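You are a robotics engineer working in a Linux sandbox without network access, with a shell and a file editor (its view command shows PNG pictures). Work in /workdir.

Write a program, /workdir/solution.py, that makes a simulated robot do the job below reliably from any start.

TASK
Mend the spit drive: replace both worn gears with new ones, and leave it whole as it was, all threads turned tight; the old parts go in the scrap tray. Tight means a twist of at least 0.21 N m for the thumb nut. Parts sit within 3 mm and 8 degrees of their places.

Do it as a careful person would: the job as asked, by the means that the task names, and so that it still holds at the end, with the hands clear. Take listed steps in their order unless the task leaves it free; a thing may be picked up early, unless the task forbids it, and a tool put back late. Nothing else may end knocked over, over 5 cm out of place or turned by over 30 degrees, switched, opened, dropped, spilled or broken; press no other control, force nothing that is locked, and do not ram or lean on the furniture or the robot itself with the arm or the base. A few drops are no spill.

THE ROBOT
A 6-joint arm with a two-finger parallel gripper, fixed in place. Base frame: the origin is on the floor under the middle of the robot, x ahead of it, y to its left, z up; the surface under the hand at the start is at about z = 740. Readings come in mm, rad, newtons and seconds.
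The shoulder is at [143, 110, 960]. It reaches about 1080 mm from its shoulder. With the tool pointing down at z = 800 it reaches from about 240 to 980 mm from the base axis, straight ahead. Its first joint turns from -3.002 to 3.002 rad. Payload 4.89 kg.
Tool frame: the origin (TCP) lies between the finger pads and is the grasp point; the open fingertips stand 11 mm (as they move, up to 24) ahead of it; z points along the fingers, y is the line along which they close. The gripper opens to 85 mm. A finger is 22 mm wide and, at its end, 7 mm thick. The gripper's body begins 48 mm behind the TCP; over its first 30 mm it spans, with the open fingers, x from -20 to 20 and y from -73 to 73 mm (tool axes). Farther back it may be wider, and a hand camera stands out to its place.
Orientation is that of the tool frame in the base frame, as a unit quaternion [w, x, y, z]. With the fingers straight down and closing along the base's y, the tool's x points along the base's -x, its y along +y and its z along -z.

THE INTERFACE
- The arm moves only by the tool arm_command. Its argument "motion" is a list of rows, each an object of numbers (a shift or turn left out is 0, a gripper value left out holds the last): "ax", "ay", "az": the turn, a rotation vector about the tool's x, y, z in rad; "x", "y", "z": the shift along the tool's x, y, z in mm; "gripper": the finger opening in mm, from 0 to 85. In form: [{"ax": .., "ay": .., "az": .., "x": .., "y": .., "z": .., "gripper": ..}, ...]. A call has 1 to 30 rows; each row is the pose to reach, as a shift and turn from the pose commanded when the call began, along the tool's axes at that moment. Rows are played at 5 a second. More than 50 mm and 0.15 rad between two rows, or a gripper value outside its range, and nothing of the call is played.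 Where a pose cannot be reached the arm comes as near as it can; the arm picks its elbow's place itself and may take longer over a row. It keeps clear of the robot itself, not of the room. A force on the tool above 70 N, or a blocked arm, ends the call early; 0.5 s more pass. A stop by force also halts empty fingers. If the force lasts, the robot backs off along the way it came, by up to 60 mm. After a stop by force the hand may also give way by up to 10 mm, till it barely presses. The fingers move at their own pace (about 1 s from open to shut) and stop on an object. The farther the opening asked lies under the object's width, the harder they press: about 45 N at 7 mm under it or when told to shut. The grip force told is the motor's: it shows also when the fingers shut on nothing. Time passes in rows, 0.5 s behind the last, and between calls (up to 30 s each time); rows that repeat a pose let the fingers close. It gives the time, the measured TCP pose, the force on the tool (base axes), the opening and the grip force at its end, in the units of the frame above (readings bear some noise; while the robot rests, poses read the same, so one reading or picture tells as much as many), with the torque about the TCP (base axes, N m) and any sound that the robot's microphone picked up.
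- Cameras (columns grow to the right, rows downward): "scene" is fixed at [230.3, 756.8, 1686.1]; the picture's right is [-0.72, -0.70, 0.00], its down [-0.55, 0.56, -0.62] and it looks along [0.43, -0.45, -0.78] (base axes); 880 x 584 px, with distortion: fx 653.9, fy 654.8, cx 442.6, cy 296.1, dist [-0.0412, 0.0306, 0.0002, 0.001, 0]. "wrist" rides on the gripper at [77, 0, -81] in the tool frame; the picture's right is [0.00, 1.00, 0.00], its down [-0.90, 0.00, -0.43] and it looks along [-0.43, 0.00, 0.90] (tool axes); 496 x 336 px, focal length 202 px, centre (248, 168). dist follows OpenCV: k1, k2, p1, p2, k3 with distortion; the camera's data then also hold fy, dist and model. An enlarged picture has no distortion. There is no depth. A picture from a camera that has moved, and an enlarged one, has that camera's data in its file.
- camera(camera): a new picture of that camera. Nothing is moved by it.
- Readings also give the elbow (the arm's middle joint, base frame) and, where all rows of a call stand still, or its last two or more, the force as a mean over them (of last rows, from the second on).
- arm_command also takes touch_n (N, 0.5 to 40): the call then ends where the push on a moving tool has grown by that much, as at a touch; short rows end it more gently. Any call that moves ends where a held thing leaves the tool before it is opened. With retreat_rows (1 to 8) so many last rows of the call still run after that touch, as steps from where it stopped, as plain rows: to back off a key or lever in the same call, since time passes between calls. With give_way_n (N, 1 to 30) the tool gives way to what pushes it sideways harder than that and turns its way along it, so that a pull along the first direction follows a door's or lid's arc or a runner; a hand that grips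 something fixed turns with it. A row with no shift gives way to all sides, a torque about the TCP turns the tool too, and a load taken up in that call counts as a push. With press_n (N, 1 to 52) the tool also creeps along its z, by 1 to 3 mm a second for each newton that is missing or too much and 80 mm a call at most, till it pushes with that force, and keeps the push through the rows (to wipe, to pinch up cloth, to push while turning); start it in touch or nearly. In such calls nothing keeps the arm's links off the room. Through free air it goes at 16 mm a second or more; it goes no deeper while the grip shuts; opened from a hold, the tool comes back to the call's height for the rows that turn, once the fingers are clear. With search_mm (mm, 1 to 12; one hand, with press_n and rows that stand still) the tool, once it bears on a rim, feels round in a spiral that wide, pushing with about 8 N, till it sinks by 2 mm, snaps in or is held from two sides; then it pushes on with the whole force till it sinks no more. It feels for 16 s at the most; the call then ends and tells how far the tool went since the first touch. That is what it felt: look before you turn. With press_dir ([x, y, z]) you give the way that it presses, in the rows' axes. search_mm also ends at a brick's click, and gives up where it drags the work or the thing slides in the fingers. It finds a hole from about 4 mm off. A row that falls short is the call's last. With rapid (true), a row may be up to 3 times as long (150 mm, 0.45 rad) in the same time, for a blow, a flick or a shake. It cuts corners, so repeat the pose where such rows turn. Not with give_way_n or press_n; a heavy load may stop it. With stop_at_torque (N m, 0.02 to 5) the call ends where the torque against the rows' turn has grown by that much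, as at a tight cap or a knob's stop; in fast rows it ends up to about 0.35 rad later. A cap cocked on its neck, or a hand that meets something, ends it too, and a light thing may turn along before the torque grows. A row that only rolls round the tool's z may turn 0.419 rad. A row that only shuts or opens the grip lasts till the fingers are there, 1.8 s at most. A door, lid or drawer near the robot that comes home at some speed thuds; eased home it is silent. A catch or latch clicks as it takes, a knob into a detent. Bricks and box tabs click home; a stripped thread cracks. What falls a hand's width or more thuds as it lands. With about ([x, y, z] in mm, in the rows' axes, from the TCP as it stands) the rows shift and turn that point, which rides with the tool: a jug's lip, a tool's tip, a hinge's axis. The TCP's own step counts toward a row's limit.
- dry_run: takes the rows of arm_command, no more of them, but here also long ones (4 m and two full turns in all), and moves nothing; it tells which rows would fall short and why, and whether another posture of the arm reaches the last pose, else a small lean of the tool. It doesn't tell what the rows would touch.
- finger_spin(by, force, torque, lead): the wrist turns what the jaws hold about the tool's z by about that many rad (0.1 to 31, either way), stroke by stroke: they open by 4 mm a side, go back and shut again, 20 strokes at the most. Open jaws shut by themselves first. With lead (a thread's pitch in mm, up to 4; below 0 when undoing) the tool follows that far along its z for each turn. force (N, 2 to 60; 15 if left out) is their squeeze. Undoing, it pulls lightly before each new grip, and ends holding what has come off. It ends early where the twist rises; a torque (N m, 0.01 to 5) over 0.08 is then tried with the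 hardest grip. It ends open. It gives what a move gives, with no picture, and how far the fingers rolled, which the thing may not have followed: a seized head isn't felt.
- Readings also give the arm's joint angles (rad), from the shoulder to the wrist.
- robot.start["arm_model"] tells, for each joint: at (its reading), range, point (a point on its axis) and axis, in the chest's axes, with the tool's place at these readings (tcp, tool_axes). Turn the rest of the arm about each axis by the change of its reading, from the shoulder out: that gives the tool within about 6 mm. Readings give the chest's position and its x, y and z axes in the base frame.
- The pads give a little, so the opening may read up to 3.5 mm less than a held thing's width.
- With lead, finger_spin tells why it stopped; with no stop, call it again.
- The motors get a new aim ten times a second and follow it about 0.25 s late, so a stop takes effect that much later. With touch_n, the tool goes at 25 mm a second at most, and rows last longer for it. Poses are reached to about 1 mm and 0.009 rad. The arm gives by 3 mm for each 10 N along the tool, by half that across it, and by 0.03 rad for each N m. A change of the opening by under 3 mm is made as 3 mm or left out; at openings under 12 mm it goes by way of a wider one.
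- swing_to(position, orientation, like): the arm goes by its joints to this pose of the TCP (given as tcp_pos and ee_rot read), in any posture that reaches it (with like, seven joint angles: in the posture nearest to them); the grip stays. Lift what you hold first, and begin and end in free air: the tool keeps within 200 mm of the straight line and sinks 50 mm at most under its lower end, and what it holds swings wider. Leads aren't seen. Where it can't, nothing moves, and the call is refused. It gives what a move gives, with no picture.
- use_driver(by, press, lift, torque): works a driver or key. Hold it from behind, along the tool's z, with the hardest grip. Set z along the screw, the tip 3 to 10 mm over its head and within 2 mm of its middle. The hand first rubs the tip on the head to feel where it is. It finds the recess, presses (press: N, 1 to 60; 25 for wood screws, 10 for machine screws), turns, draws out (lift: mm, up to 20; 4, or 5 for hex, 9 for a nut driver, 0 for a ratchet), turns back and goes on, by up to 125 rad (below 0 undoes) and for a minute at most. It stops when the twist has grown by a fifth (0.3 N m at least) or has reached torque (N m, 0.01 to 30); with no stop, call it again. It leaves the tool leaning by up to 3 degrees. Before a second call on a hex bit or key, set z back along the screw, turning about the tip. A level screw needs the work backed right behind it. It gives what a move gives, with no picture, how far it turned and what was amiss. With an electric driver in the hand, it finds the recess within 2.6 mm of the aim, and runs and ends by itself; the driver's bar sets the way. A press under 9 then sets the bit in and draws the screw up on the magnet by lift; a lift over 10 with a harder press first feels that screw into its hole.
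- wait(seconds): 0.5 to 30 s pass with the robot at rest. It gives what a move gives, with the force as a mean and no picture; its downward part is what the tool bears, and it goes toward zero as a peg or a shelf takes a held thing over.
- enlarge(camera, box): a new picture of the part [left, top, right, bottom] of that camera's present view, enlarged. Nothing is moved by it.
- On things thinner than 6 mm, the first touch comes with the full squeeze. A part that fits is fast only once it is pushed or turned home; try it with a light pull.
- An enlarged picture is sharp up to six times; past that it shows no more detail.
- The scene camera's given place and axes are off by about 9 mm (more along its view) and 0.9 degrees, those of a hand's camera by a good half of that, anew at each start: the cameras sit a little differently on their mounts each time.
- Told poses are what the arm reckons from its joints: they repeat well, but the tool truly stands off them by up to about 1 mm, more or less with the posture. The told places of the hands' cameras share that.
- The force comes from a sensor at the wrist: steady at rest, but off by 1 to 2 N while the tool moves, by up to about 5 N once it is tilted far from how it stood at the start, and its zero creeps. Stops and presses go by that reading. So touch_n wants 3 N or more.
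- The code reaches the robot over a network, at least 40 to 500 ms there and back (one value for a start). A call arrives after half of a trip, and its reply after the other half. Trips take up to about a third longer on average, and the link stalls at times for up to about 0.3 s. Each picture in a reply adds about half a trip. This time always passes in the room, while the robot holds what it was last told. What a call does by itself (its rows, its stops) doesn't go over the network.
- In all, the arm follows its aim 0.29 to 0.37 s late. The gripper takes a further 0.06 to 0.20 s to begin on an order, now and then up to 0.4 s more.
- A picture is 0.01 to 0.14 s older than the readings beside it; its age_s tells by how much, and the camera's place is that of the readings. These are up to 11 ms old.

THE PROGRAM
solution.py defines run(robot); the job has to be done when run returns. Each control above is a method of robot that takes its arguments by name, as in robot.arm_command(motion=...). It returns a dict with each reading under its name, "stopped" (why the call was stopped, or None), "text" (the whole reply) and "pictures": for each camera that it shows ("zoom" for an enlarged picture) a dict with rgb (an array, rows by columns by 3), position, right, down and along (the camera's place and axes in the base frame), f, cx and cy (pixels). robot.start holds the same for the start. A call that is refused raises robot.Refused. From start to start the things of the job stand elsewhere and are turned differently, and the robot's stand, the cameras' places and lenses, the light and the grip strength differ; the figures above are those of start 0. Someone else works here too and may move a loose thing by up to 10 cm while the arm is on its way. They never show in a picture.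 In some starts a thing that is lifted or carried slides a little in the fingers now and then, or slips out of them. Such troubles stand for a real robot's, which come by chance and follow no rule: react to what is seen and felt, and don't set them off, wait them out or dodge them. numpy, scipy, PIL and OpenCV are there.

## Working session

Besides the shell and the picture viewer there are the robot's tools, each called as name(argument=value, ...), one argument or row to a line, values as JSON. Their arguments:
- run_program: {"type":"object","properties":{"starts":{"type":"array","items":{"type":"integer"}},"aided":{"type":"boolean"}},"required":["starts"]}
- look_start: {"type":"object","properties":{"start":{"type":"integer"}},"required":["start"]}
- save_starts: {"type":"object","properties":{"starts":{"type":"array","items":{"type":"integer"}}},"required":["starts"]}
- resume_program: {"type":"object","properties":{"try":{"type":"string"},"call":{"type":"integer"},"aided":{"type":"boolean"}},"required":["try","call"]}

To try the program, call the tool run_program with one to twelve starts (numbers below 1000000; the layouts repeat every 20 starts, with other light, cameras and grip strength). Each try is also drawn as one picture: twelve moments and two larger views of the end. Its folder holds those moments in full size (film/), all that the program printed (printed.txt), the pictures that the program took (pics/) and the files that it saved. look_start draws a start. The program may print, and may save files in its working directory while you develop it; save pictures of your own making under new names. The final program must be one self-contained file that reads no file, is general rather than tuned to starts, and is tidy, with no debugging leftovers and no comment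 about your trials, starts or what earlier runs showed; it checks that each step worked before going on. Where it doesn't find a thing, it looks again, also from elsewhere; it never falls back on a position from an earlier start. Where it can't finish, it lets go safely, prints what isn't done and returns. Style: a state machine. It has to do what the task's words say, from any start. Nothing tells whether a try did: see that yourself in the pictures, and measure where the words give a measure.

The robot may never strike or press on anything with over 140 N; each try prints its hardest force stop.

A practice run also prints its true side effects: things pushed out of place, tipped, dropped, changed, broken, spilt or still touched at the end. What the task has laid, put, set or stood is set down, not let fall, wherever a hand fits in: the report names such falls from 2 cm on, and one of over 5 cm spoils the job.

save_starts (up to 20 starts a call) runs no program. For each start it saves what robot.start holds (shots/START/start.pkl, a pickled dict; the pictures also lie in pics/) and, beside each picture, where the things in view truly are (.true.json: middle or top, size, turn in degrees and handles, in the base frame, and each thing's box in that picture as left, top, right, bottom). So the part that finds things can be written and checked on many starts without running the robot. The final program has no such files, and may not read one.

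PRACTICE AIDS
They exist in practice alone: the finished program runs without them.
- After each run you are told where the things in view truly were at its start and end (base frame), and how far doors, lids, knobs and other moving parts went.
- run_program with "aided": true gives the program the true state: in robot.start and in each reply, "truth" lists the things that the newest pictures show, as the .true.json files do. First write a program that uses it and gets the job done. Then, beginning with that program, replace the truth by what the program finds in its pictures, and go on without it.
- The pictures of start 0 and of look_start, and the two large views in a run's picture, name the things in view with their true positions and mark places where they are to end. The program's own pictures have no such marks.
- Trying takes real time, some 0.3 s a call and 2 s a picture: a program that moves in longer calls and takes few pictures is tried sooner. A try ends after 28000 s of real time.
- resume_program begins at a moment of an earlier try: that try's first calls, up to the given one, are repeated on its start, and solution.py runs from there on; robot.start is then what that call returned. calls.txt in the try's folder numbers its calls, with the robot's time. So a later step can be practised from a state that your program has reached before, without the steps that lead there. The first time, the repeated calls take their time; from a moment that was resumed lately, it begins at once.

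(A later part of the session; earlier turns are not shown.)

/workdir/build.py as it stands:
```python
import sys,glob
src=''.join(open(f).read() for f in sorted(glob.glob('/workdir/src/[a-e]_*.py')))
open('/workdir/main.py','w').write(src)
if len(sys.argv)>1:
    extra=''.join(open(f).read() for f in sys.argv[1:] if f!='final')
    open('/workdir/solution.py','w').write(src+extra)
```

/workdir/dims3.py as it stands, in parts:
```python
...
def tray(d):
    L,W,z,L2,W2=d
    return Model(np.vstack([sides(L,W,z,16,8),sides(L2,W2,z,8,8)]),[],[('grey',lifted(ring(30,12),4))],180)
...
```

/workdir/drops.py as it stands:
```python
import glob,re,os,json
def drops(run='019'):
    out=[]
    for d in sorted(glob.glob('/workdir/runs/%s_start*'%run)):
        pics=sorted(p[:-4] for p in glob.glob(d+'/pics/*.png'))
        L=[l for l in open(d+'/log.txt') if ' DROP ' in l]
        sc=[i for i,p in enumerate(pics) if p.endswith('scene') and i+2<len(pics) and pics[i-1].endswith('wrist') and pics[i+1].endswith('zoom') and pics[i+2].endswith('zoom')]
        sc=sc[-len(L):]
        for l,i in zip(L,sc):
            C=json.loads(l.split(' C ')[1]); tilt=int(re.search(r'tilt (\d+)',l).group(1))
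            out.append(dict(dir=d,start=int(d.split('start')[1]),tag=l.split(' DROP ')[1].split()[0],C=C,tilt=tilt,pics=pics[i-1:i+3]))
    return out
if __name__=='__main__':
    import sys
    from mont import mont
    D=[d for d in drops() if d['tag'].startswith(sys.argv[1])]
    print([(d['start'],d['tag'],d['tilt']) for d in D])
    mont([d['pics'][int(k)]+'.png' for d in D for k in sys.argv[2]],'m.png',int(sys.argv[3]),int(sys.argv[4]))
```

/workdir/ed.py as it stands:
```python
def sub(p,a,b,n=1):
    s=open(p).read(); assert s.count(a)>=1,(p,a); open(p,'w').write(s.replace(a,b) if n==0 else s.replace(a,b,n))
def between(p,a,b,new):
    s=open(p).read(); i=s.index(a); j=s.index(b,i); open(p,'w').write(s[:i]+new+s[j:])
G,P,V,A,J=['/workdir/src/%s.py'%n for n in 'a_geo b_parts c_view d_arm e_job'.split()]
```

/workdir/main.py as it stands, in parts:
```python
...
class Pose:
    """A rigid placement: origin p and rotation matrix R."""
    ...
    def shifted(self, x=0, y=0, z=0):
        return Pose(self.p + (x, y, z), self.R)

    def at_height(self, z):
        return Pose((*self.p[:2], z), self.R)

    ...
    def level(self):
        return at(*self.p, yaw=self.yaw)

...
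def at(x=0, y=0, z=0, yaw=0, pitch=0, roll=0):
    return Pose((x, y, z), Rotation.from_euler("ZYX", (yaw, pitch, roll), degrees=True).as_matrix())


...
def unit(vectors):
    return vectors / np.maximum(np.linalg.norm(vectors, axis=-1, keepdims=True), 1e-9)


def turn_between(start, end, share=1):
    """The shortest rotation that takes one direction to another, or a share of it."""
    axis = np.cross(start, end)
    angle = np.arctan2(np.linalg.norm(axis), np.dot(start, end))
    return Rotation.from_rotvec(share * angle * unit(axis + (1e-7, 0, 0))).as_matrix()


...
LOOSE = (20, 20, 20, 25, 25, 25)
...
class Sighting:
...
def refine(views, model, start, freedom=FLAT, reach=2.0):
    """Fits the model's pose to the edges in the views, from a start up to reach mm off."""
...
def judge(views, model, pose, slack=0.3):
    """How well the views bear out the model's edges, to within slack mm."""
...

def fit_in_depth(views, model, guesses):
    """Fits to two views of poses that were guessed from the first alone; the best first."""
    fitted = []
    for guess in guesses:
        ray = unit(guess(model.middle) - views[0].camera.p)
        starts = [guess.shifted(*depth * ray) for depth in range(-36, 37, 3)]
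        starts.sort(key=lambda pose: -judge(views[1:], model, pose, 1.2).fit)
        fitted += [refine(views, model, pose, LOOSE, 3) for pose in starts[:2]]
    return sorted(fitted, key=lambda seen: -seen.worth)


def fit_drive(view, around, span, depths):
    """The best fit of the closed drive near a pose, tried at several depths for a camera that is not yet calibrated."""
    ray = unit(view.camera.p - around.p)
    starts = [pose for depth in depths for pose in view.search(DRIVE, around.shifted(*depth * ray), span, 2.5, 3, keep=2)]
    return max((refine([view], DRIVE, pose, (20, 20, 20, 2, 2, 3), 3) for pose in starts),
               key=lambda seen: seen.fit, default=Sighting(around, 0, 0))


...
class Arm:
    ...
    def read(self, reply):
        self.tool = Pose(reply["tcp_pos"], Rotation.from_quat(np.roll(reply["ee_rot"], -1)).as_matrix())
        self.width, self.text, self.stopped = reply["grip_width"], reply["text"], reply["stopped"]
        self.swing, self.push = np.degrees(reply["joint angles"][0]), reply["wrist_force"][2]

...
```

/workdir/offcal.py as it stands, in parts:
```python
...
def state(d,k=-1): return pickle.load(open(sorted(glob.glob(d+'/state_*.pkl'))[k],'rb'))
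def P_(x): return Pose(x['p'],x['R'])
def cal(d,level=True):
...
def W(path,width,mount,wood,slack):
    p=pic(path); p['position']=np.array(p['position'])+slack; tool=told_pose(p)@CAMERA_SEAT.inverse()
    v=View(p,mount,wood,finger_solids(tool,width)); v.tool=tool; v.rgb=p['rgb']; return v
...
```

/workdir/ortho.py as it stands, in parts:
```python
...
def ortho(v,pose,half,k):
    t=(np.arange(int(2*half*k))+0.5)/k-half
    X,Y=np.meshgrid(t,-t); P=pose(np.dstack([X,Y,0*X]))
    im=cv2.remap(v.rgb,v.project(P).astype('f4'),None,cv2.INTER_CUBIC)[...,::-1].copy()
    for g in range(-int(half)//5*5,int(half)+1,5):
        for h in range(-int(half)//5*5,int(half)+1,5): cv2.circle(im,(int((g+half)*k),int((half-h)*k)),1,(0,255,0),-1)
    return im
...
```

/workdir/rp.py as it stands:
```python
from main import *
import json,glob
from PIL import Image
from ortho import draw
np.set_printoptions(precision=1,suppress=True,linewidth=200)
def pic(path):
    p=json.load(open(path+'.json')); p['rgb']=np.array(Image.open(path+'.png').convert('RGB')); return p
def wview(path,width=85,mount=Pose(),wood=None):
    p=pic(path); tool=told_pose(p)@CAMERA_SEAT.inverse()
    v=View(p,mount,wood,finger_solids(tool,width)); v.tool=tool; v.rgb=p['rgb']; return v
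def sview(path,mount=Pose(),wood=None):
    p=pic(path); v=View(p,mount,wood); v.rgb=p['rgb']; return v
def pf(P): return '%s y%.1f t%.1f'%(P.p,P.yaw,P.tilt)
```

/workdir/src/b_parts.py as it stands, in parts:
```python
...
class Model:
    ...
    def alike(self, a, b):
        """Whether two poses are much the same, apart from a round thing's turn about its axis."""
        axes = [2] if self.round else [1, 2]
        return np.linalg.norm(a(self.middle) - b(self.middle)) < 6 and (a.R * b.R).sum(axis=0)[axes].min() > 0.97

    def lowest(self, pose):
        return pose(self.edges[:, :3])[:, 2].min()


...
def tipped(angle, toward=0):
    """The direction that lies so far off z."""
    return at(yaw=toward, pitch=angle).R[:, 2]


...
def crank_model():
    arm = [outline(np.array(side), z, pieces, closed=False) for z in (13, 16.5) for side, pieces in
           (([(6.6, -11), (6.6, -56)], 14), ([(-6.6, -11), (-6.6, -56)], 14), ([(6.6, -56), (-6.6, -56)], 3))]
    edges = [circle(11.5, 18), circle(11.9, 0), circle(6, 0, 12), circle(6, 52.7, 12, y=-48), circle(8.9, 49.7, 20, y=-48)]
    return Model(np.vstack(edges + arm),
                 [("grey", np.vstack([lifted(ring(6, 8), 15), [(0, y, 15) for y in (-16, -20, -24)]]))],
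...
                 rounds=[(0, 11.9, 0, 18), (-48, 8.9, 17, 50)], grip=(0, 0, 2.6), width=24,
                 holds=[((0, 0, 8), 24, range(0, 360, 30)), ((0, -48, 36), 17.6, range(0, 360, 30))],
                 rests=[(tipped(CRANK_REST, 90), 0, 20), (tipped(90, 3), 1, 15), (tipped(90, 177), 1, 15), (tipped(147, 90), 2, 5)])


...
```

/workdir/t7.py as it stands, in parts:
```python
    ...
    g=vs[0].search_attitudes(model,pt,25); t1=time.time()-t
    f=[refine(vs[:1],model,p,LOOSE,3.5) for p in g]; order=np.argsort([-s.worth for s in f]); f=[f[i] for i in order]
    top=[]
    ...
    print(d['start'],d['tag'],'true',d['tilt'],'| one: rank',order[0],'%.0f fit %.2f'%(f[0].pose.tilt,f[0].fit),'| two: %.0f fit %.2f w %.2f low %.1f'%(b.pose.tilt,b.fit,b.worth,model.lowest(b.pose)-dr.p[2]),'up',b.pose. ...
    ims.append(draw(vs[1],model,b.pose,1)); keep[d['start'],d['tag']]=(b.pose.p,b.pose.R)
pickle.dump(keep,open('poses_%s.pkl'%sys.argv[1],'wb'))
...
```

```bash
cd /workdir; python3 - <<'E'
from ed import *
between(V,"def fit_in_depth(","def fit_drive(",'''def distinct(model, seen, count):
    """The worthiest sightings that differ from one another."""
    best = []
    for one in sorted(seen, key=lambda one: -one.worth):
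        if len(best) < count and not any(model.alike(one.pose, other.pose) for other in best):
            best.append(one)
    return best


def fit_anyhow(views, model, guesses, table):
    """The best fit to two views, above the table, of poses that were guessed from the first view alone."""
    starts = []
    for guess in guesses:
        ray = unit(guess(model.middle) - views[0].camera.p)
        depths = [guess.shifted(*depth * ray) for depth in range(-36, 37, 3)]
        starts += sorted(depths, key=lambda pose: -judge(views[1:], model, pose, 1.2).fit)[:2]
        settled = model.turned(guess, turn_between(guess.R @ model.nearest_rest(guess), (0, 0, 1)))
        starts.append(settled.shifted(*ray * (table - model.lowest(settled)) / ray[2]))
    best, chance = Sighting(guesses[0], 0, 0), np.random.default_rng(0)
    for index in range(len(starts) + 25):
        start = starts[index] if index < len(starts) else model.turned(
            best.pose, Rotation.from_rotvec(chance.normal(0, 3.5 / model.radius, 3)).as_matrix())
        seen = refine(views, model, start, LOOSE, 3)
        if seen.worth > best.worth and model.lowest(seen.pose) > table - 3.5:
            best = seen
    return best


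''')
sub(P,'''    def lowest(self''','''    def turned(self, pose, R):
        """The pose turned about the thing's middle."""
        return Pose(pose(self.middle), R @ pose.R) @ Pose(-self.middle)

    def nearest_rest(self, pose):
        return max((up for up, _, _ in self.rests), key=lambda up: up @ pose.R[2])

    def lowest(self''')
sub(P,"(tipped(90, 3), 1, 15), (tipped(90, 177), 1, 15)","(tipped(90, 4), 1, 15), (tipped(90, 176), 1, 15)")
sub(P,"(tipped(147, 90), 2, 5)","(tipped(147, -90), 2, 5)")
E
python3 build.py
python3 - <<'E'
s=open('t7.py').read()
a=s.index("    f=[refine(vs[:1]"); b=s.index("    ims.append")
s=s[:a]+'''    f=distinct(model,[refine(vs[:1],model,p,LOOSE,3.5) for p in g],6)
    b=fit_anyhow(vs,model,[x.pose for x in f],dr.p[2])
    print(d['start'],d['tag'],'true',d['tilt'],'| one: %.0f fit %.2f'%(f[0].pose.tilt,f[0].fit),'| two: %.0f fit %.2f w %.2f low %.1f'%(b.pose.tilt,b.fit,b.worth,model.lowest(b.pose)-dr.p[2]),'up',b.pose.R[2].round(2).tolist(),'t %.1f %.1f'%(t1,time.time()-t),flush=True)
'''+s[b:]
open('t7.py','w').write(s)
E
python3 t7.py crank 1 > a.txt & python3 t7.py crank 2; wait; cat a.txt; python3 t7.py gear 3 | awk '{print $4,$11,$13}' | tr '\n' ';' &  python3 t7.py nut 3 | awk '{print $4,$11,$13}' | tr '\n' ';'; wait
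```

```text
1 crank true 16 | one: 25 fit 0.56 | two: 16 fit 0.67 w 0.22 low -1.2 up [-0.04, 0.27, 0.96] t 9.6 11.8
10 crank true 90 | one: 87 fit 0.79 | two: 91 fit 0.73 w 0.27 low -0.5 up [1.0, 0.07, -0.03] t 5.4 7.7
11 crank true 90 | one: 78 fit 0.63 | two: 91 fit 0.62 w 0.18 low -0.9 up [-1.0, 0.07, -0.02] t 6.5 8.3
16 crank true 90 | one: 93 fit 0.65 | two: 92 fit 0.64 w 0.19 low -1.2 up [1.0, 0.08, -0.04] t 5.0 6.7
17 crank true 176 | one: 174 fit 0.77 | two: 175 fit 0.84 w 0.35 low -1.6 up [0.04, 0.08, -1.0] t 10.2 12.1
18 crank true 147 | one: 156 fit 0.85 | two: 148 fit 0.76 w 0.29 low -1.6 up [0.11, -0.52, -0.84] t 8.6 10.6
19 crank true 90 | one: 77 fit 0.64 | two: 90 fit 0.78 w 0.31 low -0.3 up [1.0, 0.06, -0.0] t 7.2 9.7
9 crank true 90 | one: 91 fit 0.73 | two: 91 fit 0.72 w 0.26 low -0.5 up [1.0, 0.04, -0.01] t 6.0 8.5
1 crank true 16 | one: 31 fit 0.62 | two: 16 fit 0.67 w 0.22 low -1.2 up [-0.03, 0.27, 0.96] t 8.2 10.6
10 crank true 90 | one: 87 fit 0.78 | two: 91 fit 0.73 w 0.27 low -0.5 up [1.0, 0.07, -0.03] t 7.8 10.2
11 crank true 90 | one: 77 fit 0.63 | two: 92 fit 0.63 w 0.19 low -1.0 up [-1.0, 0.06, -0.03] t 7.8 9.9
16 crank true 90 | one: 88 fit 0.66 | two: 92 fit 0.64 w 0.20 low -1.3 up [1.0, 0.09, -0.04] t 7.7 10.1
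17 crank true 176 | one: 174 fit 0.77 | two: 175 fit 0.84 w 0.35 low -1.5 up [0.04, 0.08, -1.0] t 10.8 13.1
18 crank true 147 | one: 156 fit 0.87 | two: 148 fit 0.76 w 0.29 low -1.6 up [0.11, -0.52, -0.84] t 10.4 13.0
19 crank true 90 | one: 76 fit 0.64 | two: 90 fit 0.78 w 0.31 low -0.3 up [1.0, 0.06, -0.0] t 7.7 9.7
9 crank true 90 | one: 74 fit 0.69 | two: 88 fit 0.50 w 0.08 low -0.4 up [1.0, 0.06, 0.03] t 6.7 9.1
0 two: fit;90 two: fit;0 two: fit;180 two: fit;0 two: fit;180 two: fit;0 two: fit;0 two: fit;180 two: fit;90 two: fit;0 two: fit;0 two: fit;131 two: fit;131 two: fit;0 two: fit;0 two: fit;0 two: fit;0 two: fit;0 two: fit;0 two: fit;28 two: fit;0 two: fit;131 two: fit;0 two: fit;0 two: fit;
```

```bash
cd /workdir; cat > t8.py <<'E'
from offcal import *
from ortho import ortho
d='runs/018_start10'; m,dr,wood,slack=cal(d)
v=W(d+'/pics/146_zoom',45,m,wood,slack); v2=W(d+'/pics/143_wrist',30,m,wood,slack); v3=W(d+'/pics/144_zoom',30,m,wood,slack)
st=state(d); tray=P_(st['job']['tray']['pose']).level().at_height(dr.p[2])
ims=[ortho(v,dr@at(21,0,34),60,5),ortho(v,dr@at(21,0,8),60,5),ortho(v2,dr@at(150,0,34),60,5),ortho(v2,tray@at(0,0,4),75,4),ortho(v2,tray@at(0,0,30),75,4),ortho(v2,dr@at(150,0,8),60,5)]
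cv2.imwrite('m.png',np.vstack([np.hstack(ims[:3]),np.hstack(ims[3:])]))
E
python3 t8.py
```

```text
8_start10 level drive [685.  351.5 740. ] -89.87 mount [ 2.5 -2.1 -8.1] [-0.1 -0.   0.1] [0.95, 0.89, 0.9, 0.69, 0.73]
```

```bash
cd /workdir && ls && wc -l src/*.py
```

```text
__pycache__
a.txt
build.py
cal.pkl
dev.py
dims.py
dims2.py
dims3.py
dims4.py
drops.py
ed.py
exp1.py
exp2.py
hook.py
lay.png
lay.py
m.png
m2.png
main.py
mont.py
offcal.py
ortho.py
pics
poses_crank.pkl
poses_gear.pkl
poses_nut.pkl
rect.py
rp.py
runs
shots
solution.py
src
src_bak018
start0
t1.py
t2.py
t3.py
t4.py
t5.py
t6.py
t7.py
t8.py
  162 src/a_geo.py
  196 src/b_parts.py
  336 src/c_view.py
  199 src/d_arm.py
  657 src/e_job.py
 1550 total
```

```bash
cd /workdir && cat src/a_geo.py src/b_parts.py
```

```text
"""Mend the spit drive: open it, swap both worn idler gears for new ones, close it again.

Lengths are in mm and angles in degrees unless a name says otherwise. Parts are found by
fitting edge models to the pictures; the job itself is the state machine in class Job.
"""
import itertools
from dataclasses import dataclass, field
from enum import Enum

import cv2
import numpy as np
from scipy.optimize import least_squares
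from scipy.spatial.transform import Rotation


class Setback(Exception):
    """A step did not work; its state is begun afresh."""


# ---------------------------------------------------------------------------- geometry

class Pose:
    """A rigid placement: origin p and rotation matrix R."""

    def __init__(self, p=(0, 0, 0), R=np.eye(3)):
        self.p, self.R = np.array(p, float), np.array(R, float)

    def __call__(self, points):
        return np.asarray(points, float) @ self.R.T + self.p

    def __matmul__(self, other):
        return Pose(self(other.p), self.R @ other.R)

    def inverse(self):
        return Pose(-self.R.T @ self.p, self.R.T)

    def shifted(self, x=0, y=0, z=0):
        return Pose(self.p + (x, y, z), self.R)

    def at_height(self, z):
        return Pose((*self.p[:2], z), self.R)

    def nudged(self, step):
        """Shifted by step[:3] and turned about its origin by the rotation vector step[3:]."""
        return Pose(self.p + step[:3], Rotation.from_rotvec(step[3:]).as_matrix() @ self.R)

    def level(self):
        return at(*self.p, yaw=self.yaw)

    @property
    def yaw(self):
        return heading(self.R[:, 0])

    @property
    def tilt(self):
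        return np.degrees(np.arccos(np.clip(self.R[2, 2], -1, 1)))


def at(x=0, y=0, z=0, yaw=0, pitch=0, roll=0):
    return Pose((x, y, z), Rotation.from_euler("ZYX", (yaw, pitch, roll), degrees=True).as_matrix())


def heading(vector):
    return np.degrees(np.arctan2(vector[1], vector[0]))


def wrap(angle, period=360):
    return (angle + period / 2) % period - period / 2


def apart(a, b):
    """Level distance between two poses."""
    return np.linalg.norm(a.p[:2] - b.p[:2])


def unit(vectors):
    return vectors / np.maximum(np.linalg.norm(vectors, axis=-1, keepdims=True), 1e-9)


def turn_between(start, end, share=1):
    """The shortest rotation that takes one direction to another, or a share of it."""
    axis = np.cross(start, end)
    angle = np.arctan2(np.linalg.norm(axis), np.dot(start, end))
    return Rotation.from_rotvec(share * angle * unit(axis + (1e-7, 0, 0))).as_matrix()


def ring(radius, corners=24, x=0, y=0, phase=0):
    angles = np.radians(phase + np.arange(corners) * 360 / corners)
    return np.column_stack([x + radius * np.cos(angles), y + radius * np.sin(angles)])


def rectangle(length, width, x=0, y=0):
    return np.array([(1, 1), (-1, 1), (-1, -1), (1, -1)]) * (length / 2, width / 2) + (x, y)


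def lifted(polygon, z):
    return np.column_stack([polygon, np.full(len(polygon), float(z))])


class Solid:
    """A convex body, kept as the half-spaces normals . x <= offsets."""

    def __init__(self, normals, offsets):
        self.normals, self.offsets = normals, offsets

    def placed(self, pose):
        normals = self.normals @ pose.R.T
        return Solid(normals, self.offsets + normals @ pose.p)

    def distance(self, points):
        return (points @ self.normals.T - self.offsets).max(axis=-1)

    def hides(self, points, eye, skin=0.25):
        """For each point, whether the body lies between it and the eye."""
        depth = self.offsets - skin - points @ self.normals.T
        rate = (eye - points) @ self.normals.T
        share = depth / np.where(np.abs(rate) < 1e-9, 1e-9, rate)
        enter = np.where(rate < 0, share, 0).max(axis=1)
        leave = np.where(rate >= 0, share, 1).min(axis=1)
        return np.maximum(enter, 0) < np.minimum(leave, 1)


def prism(polygon, bottom, top):
    """The upright body over a convex, anticlockwise polygon."""
    sides = unit(np.roll(polygon, -1, axis=0) - polygon)[:, ::-1] * (1, -1)
    normals = np.vstack([lifted(sides, 0), (0, 0, 1), (0, 0, -1)])
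    return Solid(normals, np.r_[(sides * polygon).sum(axis=1), top, -bottom])


def clearance(points, solids):
    return min((solid.distance(points).min() for solid in solids), default=np.inf)


def disc(radius, step):
    """The level grid points within a radius."""
    ticks = np.arange(-np.ceil(radius / step), np.ceil(radius / step) + 1) * step
    points = np.stack(np.meshgrid(ticks, ticks), axis=-1).reshape(-1, 2)
    return lifted(points[np.linalg.norm(points, axis=1) <= radius + step], 0)


def outline(polygon, z, pieces=1, closed=True):
    """Samples (point, direction) along a level polygon, so many to a side."""
    corners = lifted(polygon, z)
    starts, ends = (corners, np.roll(corners, -1, axis=0)) if closed else (corners[:-1], corners[1:])
    shares = (np.arange(pieces) + 0.5) / pieces
    return np.vstack([np.hstack([starts + s * (ends - starts), unit(ends - starts)]) for s in shares])


def circle(radius, z, count=24, x=0, y=0):
    return outline(ring(radius / np.cos(np.pi / count), count, x, y), z)


def uprights(polygon, bottom, top):
    """Samples along the upright lines over some level points."""
    count = max(1, round((top - bottom) / 3.5))
    heights = bottom + (top - bottom) * (np.arange(count) + 0.5) / count
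    return np.array([(x, y, z, 0, 0, 1) for x, y in polygon for z in heights])


def moved(samples, pose):
    return np.hstack([pose(samples[:, :3]), samples[:, 3:] @ pose.R.T])


# ---------------------------------------------------------------------------- the parts

TABLE = 740                 # height of the table top, until it has been felt

# Places in the drive's frame: origin on the table under its middle, x toward the crank.
SPITS = (63, -21, -105)
PINS = (21, -63)
STUDS = (154, -154)
CRANK_SHAFT = 105
RIB = 21
GEAR_SEAT, COVER_SEAT, NUT_SEAT, THREAD_START, CRANK_SEAT = 8, 34, 37, 44, 48
PITCH = 1.15                # of the studs' thread
TRAY_FLOOR = 4
CRANK_REST = 16             # set down, the crank tips onto the end of its arm by this much


@dataclass
class Model:
    """What a thing looks like and how it is held, in a frame at the middle of its foot."""
    edges: np.ndarray           # samples (point, direction) of its edges
    probes: list                # (colour, points) that show on it
    solids: list                # its bulk
    rounds: list = ()           # (y, radius, bottom, top) of its round bodies
    period: float = 360         # the turn after which it looks the same
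    grip: tuple = (0, 0, 0)     # where the fingertips end when they hold it upright
    width: float = 0            # what the fingers then read
    round: bool = False         # whether it can be gripped from any side
    holds: list = ()            # (middle, width, headings) of all the ways to pinch it
    rests: list = ()            # (up, regrips to go, leeway) of its stable attitudes, the upright one first
    middle: np.ndarray = field(init=False)
    radius: float = field(init=False)
    surface: np.ndarray = field(init=False)     # points all over it
    surround: np.ndarray = field(init=False)    # points just outside it

    def __post_init__(self):
        points = self.edges[:, :3]
        self.middle = (points.min(axis=0) + points.max(axis=0)) / 2
        self.radius = np.linalg.norm((points - self.middle)[:, :2], axis=1).max()
        self.surface = points[::max(1, len(points) // 100)]
        ways = lifted(ring(1, 16), 0)
        self.surround = points[(points @ ways.T).argmax(axis=0)] + ways * (8 + self.radius / 10)

    def seen_from(self, eye):
        """The edge samples that show from a point in the model's frame, with the outlines of its round bodies."""
        edges = [self.edges]
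        for y, radius, bottom, top in self.rounds:
            aside = np.degrees(np.arccos(radius / max(np.hypot(eye[0], eye[1] - y), radius)))
            flanks = [ring(radius, 1, 0, y, heading(eye[:2] - (0, y)) + side * aside)[0] for side in (1, -1)]
            edges.append(uprights(flanks, bottom, top))
        edges = np.vstack(edges)
        edges = edges[np.abs((unit(eye - edges[:, :3]) * edges[:, 3:]).sum(axis=1)) < 0.8]
        for solid in self.solids:
            edges = edges[~solid.hides(edges[:, :3], eye)]
        return edges

    def aspects(self):
        """Directions from which the thing looks different."""
        return [tipped(angle, toward) for angle in range(0, 181, 15) for toward in
                np.linspace(0, self.period, 1 + int(np.sin(np.radians(angle)) * (2.5 if self.round else 23)), endpoint=False)]

    def alike(self, a, b):
        """Whether two poses are much the same, apart from a round thing's turn about its axis."""
        axes = [2] if self.round else [1, 2]
        return np.linalg.norm(a(self.middle) - b(self.middle)) < 6 and (a.R * b.R).sum(axis=0)[axes].min() > 0.97

    def turned(self, pose, R):
        """The pose turned about the thing's middle."""
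        return Pose(pose(self.middle), R @ pose.R) @ Pose(-self.middle)

    def nearest_rest(self, pose):
        return max((up for up, _, _ in self.rests), key=lambda up: up @ pose.R[2])

    def lowest(self, pose):
        return pose(self.edges[:, :3])[:, 2].min()


def toothed(teeth, root, z):
    """Edge samples round a gear's teeth at one height."""
    flank = np.array([(root, 1.9), (root + 3.75, 1.86), (root + 6.35, 0.7)])
    next_root = at(yaw=360 / teeth)((root, -1.9, 0))[:2]
    tooth = outline(np.vstack([flank * (1, -1), flank[::-1], next_root]), z, closed=False)
    return np.vstack([moved(tooth, at(yaw=k * 360 / teeth)) for k in range(teeth)])


def tipped(angle, toward=0):
    """The direction that lies so far off z."""
    return at(yaw=toward, pitch=angle).R[:, 2]


def idler_model(colour):
    tooth = prism(np.array([(10, -1.9), (18, -1.9), (20.6, -0.7), (20.6, 0.7), (18, 1.9), (10, 1.9)]), 0, 10)
    edges = [toothed(12, 14.25, 10), toothed(12, 14.25, 0), uprights(ring(20.6, 12), 0, 10),
             circle(8, 24), circle(4.2, 24, 16), circle(4.2, 0, 16)]
    between_teeth = range(15, 360, 30)
    return Model(np.vstack(edges), [(colour, lifted(np.vstack([ring(12, 12), ring(17, 12)]), 7))],
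                 [prism(ring(8, 12), 9, 24), prism(ring(14.25, 12), 0, 10)]
                 + [tooth.placed(at(yaw=30 * k)) for k in range(12)],
                 rounds=[(0, 8, 10, 24)], period=30, grip=(0, 0, 12.6), width=15.4, round=True,
                 holds=[((0, 0, 18), 15.4, between_teeth), ((0, 0, 5), 40.2, between_teeth)],
                 rests=[(tipped(0), 0, 40)] + [(tipped(angle, toward), 1, 12) for angle in (90, 131) for toward in between_teeth])


def spit_model():
    return Model(np.vstack([toothed(16, 20.25, 10), circle(7.5, 45)]), [("brass", lifted(ring(16, 12), 10))],
                 [prism(ring(9, 12), 9, 43.5)], period=22.5, grip=(0, 0, 34), width=17.5, round=True)


def nut_model():
    rim, flats = ring(15.05, 12), range(15, 360, 30)
    edges = [outline(rim, 16, 3), outline(rim, 5, 3), circle(4.3, 16, 16), circle(8, 0), circle(4.3, 0, 16)]
    return Model(np.vstack(edges), [("black", lifted(ring(10, 12), 12))], [prism(rim, 5, 16), prism(ring(8, 12), 0, 6)],
                 rounds=[(0, 14.8, 5, 16), (0, 8, 0, 5)], period=30, grip=(0, 0, 3), width=28.8, round=True,
                 holds=[((0, 0, 10.5), 28.8, flats)],
                 rests=[(tipped(0), 0, 25), (tipped(180), 2, 25)] + [(tipped(90, toward), 1, 12) for toward in flats])


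def crank_model():
    arm = [outline(np.array(side), z, pieces, closed=False) for z in (13, 16.5) for side, pieces in
           (([(6.6, -11), (6.6, -56)], 14), ([(-6.6, -11), (-6.6, -56)], 14), ([(6.6, -56), (-6.6, -56)], 3))]
    edges = [circle(11.5, 18), circle(11.9, 0), circle(6, 0, 12), circle(6, 52.7, 12, y=-48), circle(8.9, 49.7, 20, y=-48)]
    return Model(np.vstack(edges + arm),
                 [("grey", np.vstack([lifted(ring(6, 8), 15), [(0, y, 15) for y in (-16, -20, -24)]]))],
                 [prism(ring(11.5, 12), 0, 18), prism(ring(8.9, 12, y=-48), 16, 49.7), prism(ring(6, 8, y=-48), 49, 52.7),
                  prism(rectangle(13.2, 50, y=-31), 13, 16.5)],
                 rounds=[(0, 11.9, 0, 18), (-48, 8.9, 17, 50)], grip=(0, 0, 2.6), width=24,
                 holds=[((0, 0, 8), 24, range(0, 360, 30)), ((0, -48, 36), 17.6, range(0, 360, 30))],
                 rests=[(tipped(CRANK_REST, 90), 0, 20), (tipped(90, 4), 1, 15), (tipped(90, 176), 1, 15), (tipped(147, -90), 2, 5)])


def plate_edges(z):
    sides = outline(rectangle(340, 80.2), z, 40)
    ends = np.abs(sides[:, 4]) > 0.5
    return np.vstack([sides[~ends], sides[ends][::3], outline(rectangle(8.3, 41.4, RIB), z + 22.3, 4)])


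def plate_probes(z):
    spots = [(x, y) for x in range(-150, 151, 25) for y in (-30, 30) if y > 0 or 0 < x < 80]
    return "red", lifted(np.array(spots), z)


def cover_model():
    holes = [circle(10, 3, 16, x) for x in SPITS + (CRANK_SHAFT,)] + [circle(5, 3, 12, x) for x in STUDS]
    return Model(np.vstack([plate_edges(3)] + holes), [plate_probes(3)],
                 [prism(rectangle(10, 43, RIB), 3, 25), prism(rectangle(340, 80), 0, 3)],
                 grip=(RIB, 0, 5), width=10, holds=[((RIB, 0, 15), 10, (0, 180))], rests=[(tipped(0), 0, 10)])


def drive_model():
    """The closed drive."""
    tops = [circle(7.5, 53, 16, x) for x in SPITS] + [outline(rectangle(6.5, 6.5, x), 53, 3) for x in SPITS]
    nuts = [outline(ring(15.05, 12, x), 53, 2) for x in STUDS]
    return Model(np.vstack([plate_edges(37)] + tops + nuts),
                 [plate_probes(37), ("brass", lifted(np.vstack([ring(5.8, 4, x) for x in SPITS]), 53)),
                  ("black", lifted(np.vstack([ring(9, 4, x) for x in STUDS]), 53))],
                 [prism(ring(15, 12, x), 37, 52.5) for x in STUDS] + [prism(rectangle(26, 70, 111, -22), 48, 101)])


def tray_model():
    rims = np.vstack([outline(rectangle(130.5, 100.5), 28, 20), outline(rectangle(126, 96), 29, 10)])
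    straight = (np.abs(rims[:, 0]) < 56) | (np.abs(rims[:, 1]) < 41)
    floor = np.array([(x, y) for x in range(-48, 49, 16) for y in (-30, 30)] + [(0, 0)])
    return Model(rims[straight], [("grey", lifted(floor, 15))], [], period=180)


def leaflet_model():
    """The instruction card, which leans back toward y."""
    face = at(z=132.3, roll=63)
    paper = np.array([(x, y) for x in range(-200, 201, 50) for y in (-138, -46, 46, 138)])
    return Model(moved(outline(rectangle(421, 297), 0, 24), face), [("grey", face(lifted(paper, 0)))], [])


NEW_GEAR, WORN_GEAR, SPIT_GEAR = idler_model("white"), idler_model("brown"), spit_model()
NUT, CRANK, COVER, DRIVE = nut_model(), crank_model(), cover_model(), drive_model()
TRAY, LEAFLET = tray_model(), leaflet_model()

# The room that the larger things take up.
DRIVE_BULK = [prism(rectangle(340, 80), 0, 37), prism(rectangle(320, 22), 0, 60), prism(rectangle(390, 24), 0, 7)]
GEAR_BULK = [prism(ring(21.5, 12), 0, 10), prism(ring(8.5, 8), 0, 24)]
TRAY_BULK = [prism(rectangle(131, 101), 0, 30)]
LEAFLET_BULK = [prism(np.array([(-68, 0), (128, 0), (73, 268), (66, 268)]), -211, 211).placed(at(yaw=90, roll=90))]


@dataclass(eq=False)
class Part:
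    """A loose thing and what is known of it."""
    name: str
    model: Model
    pose: Pose
    seat: Pose = None       # its place in the drive
    grip: Pose = None       # its pose in the tool frame, while it is held
    off: bool = False       # whether it has been taken off the drive
    aside: bool = False     # whether it has been laid aside
    lost: bool = False      # whether it has fallen and has to be looked for
    done: bool = False      # whether it is where it has to end
```

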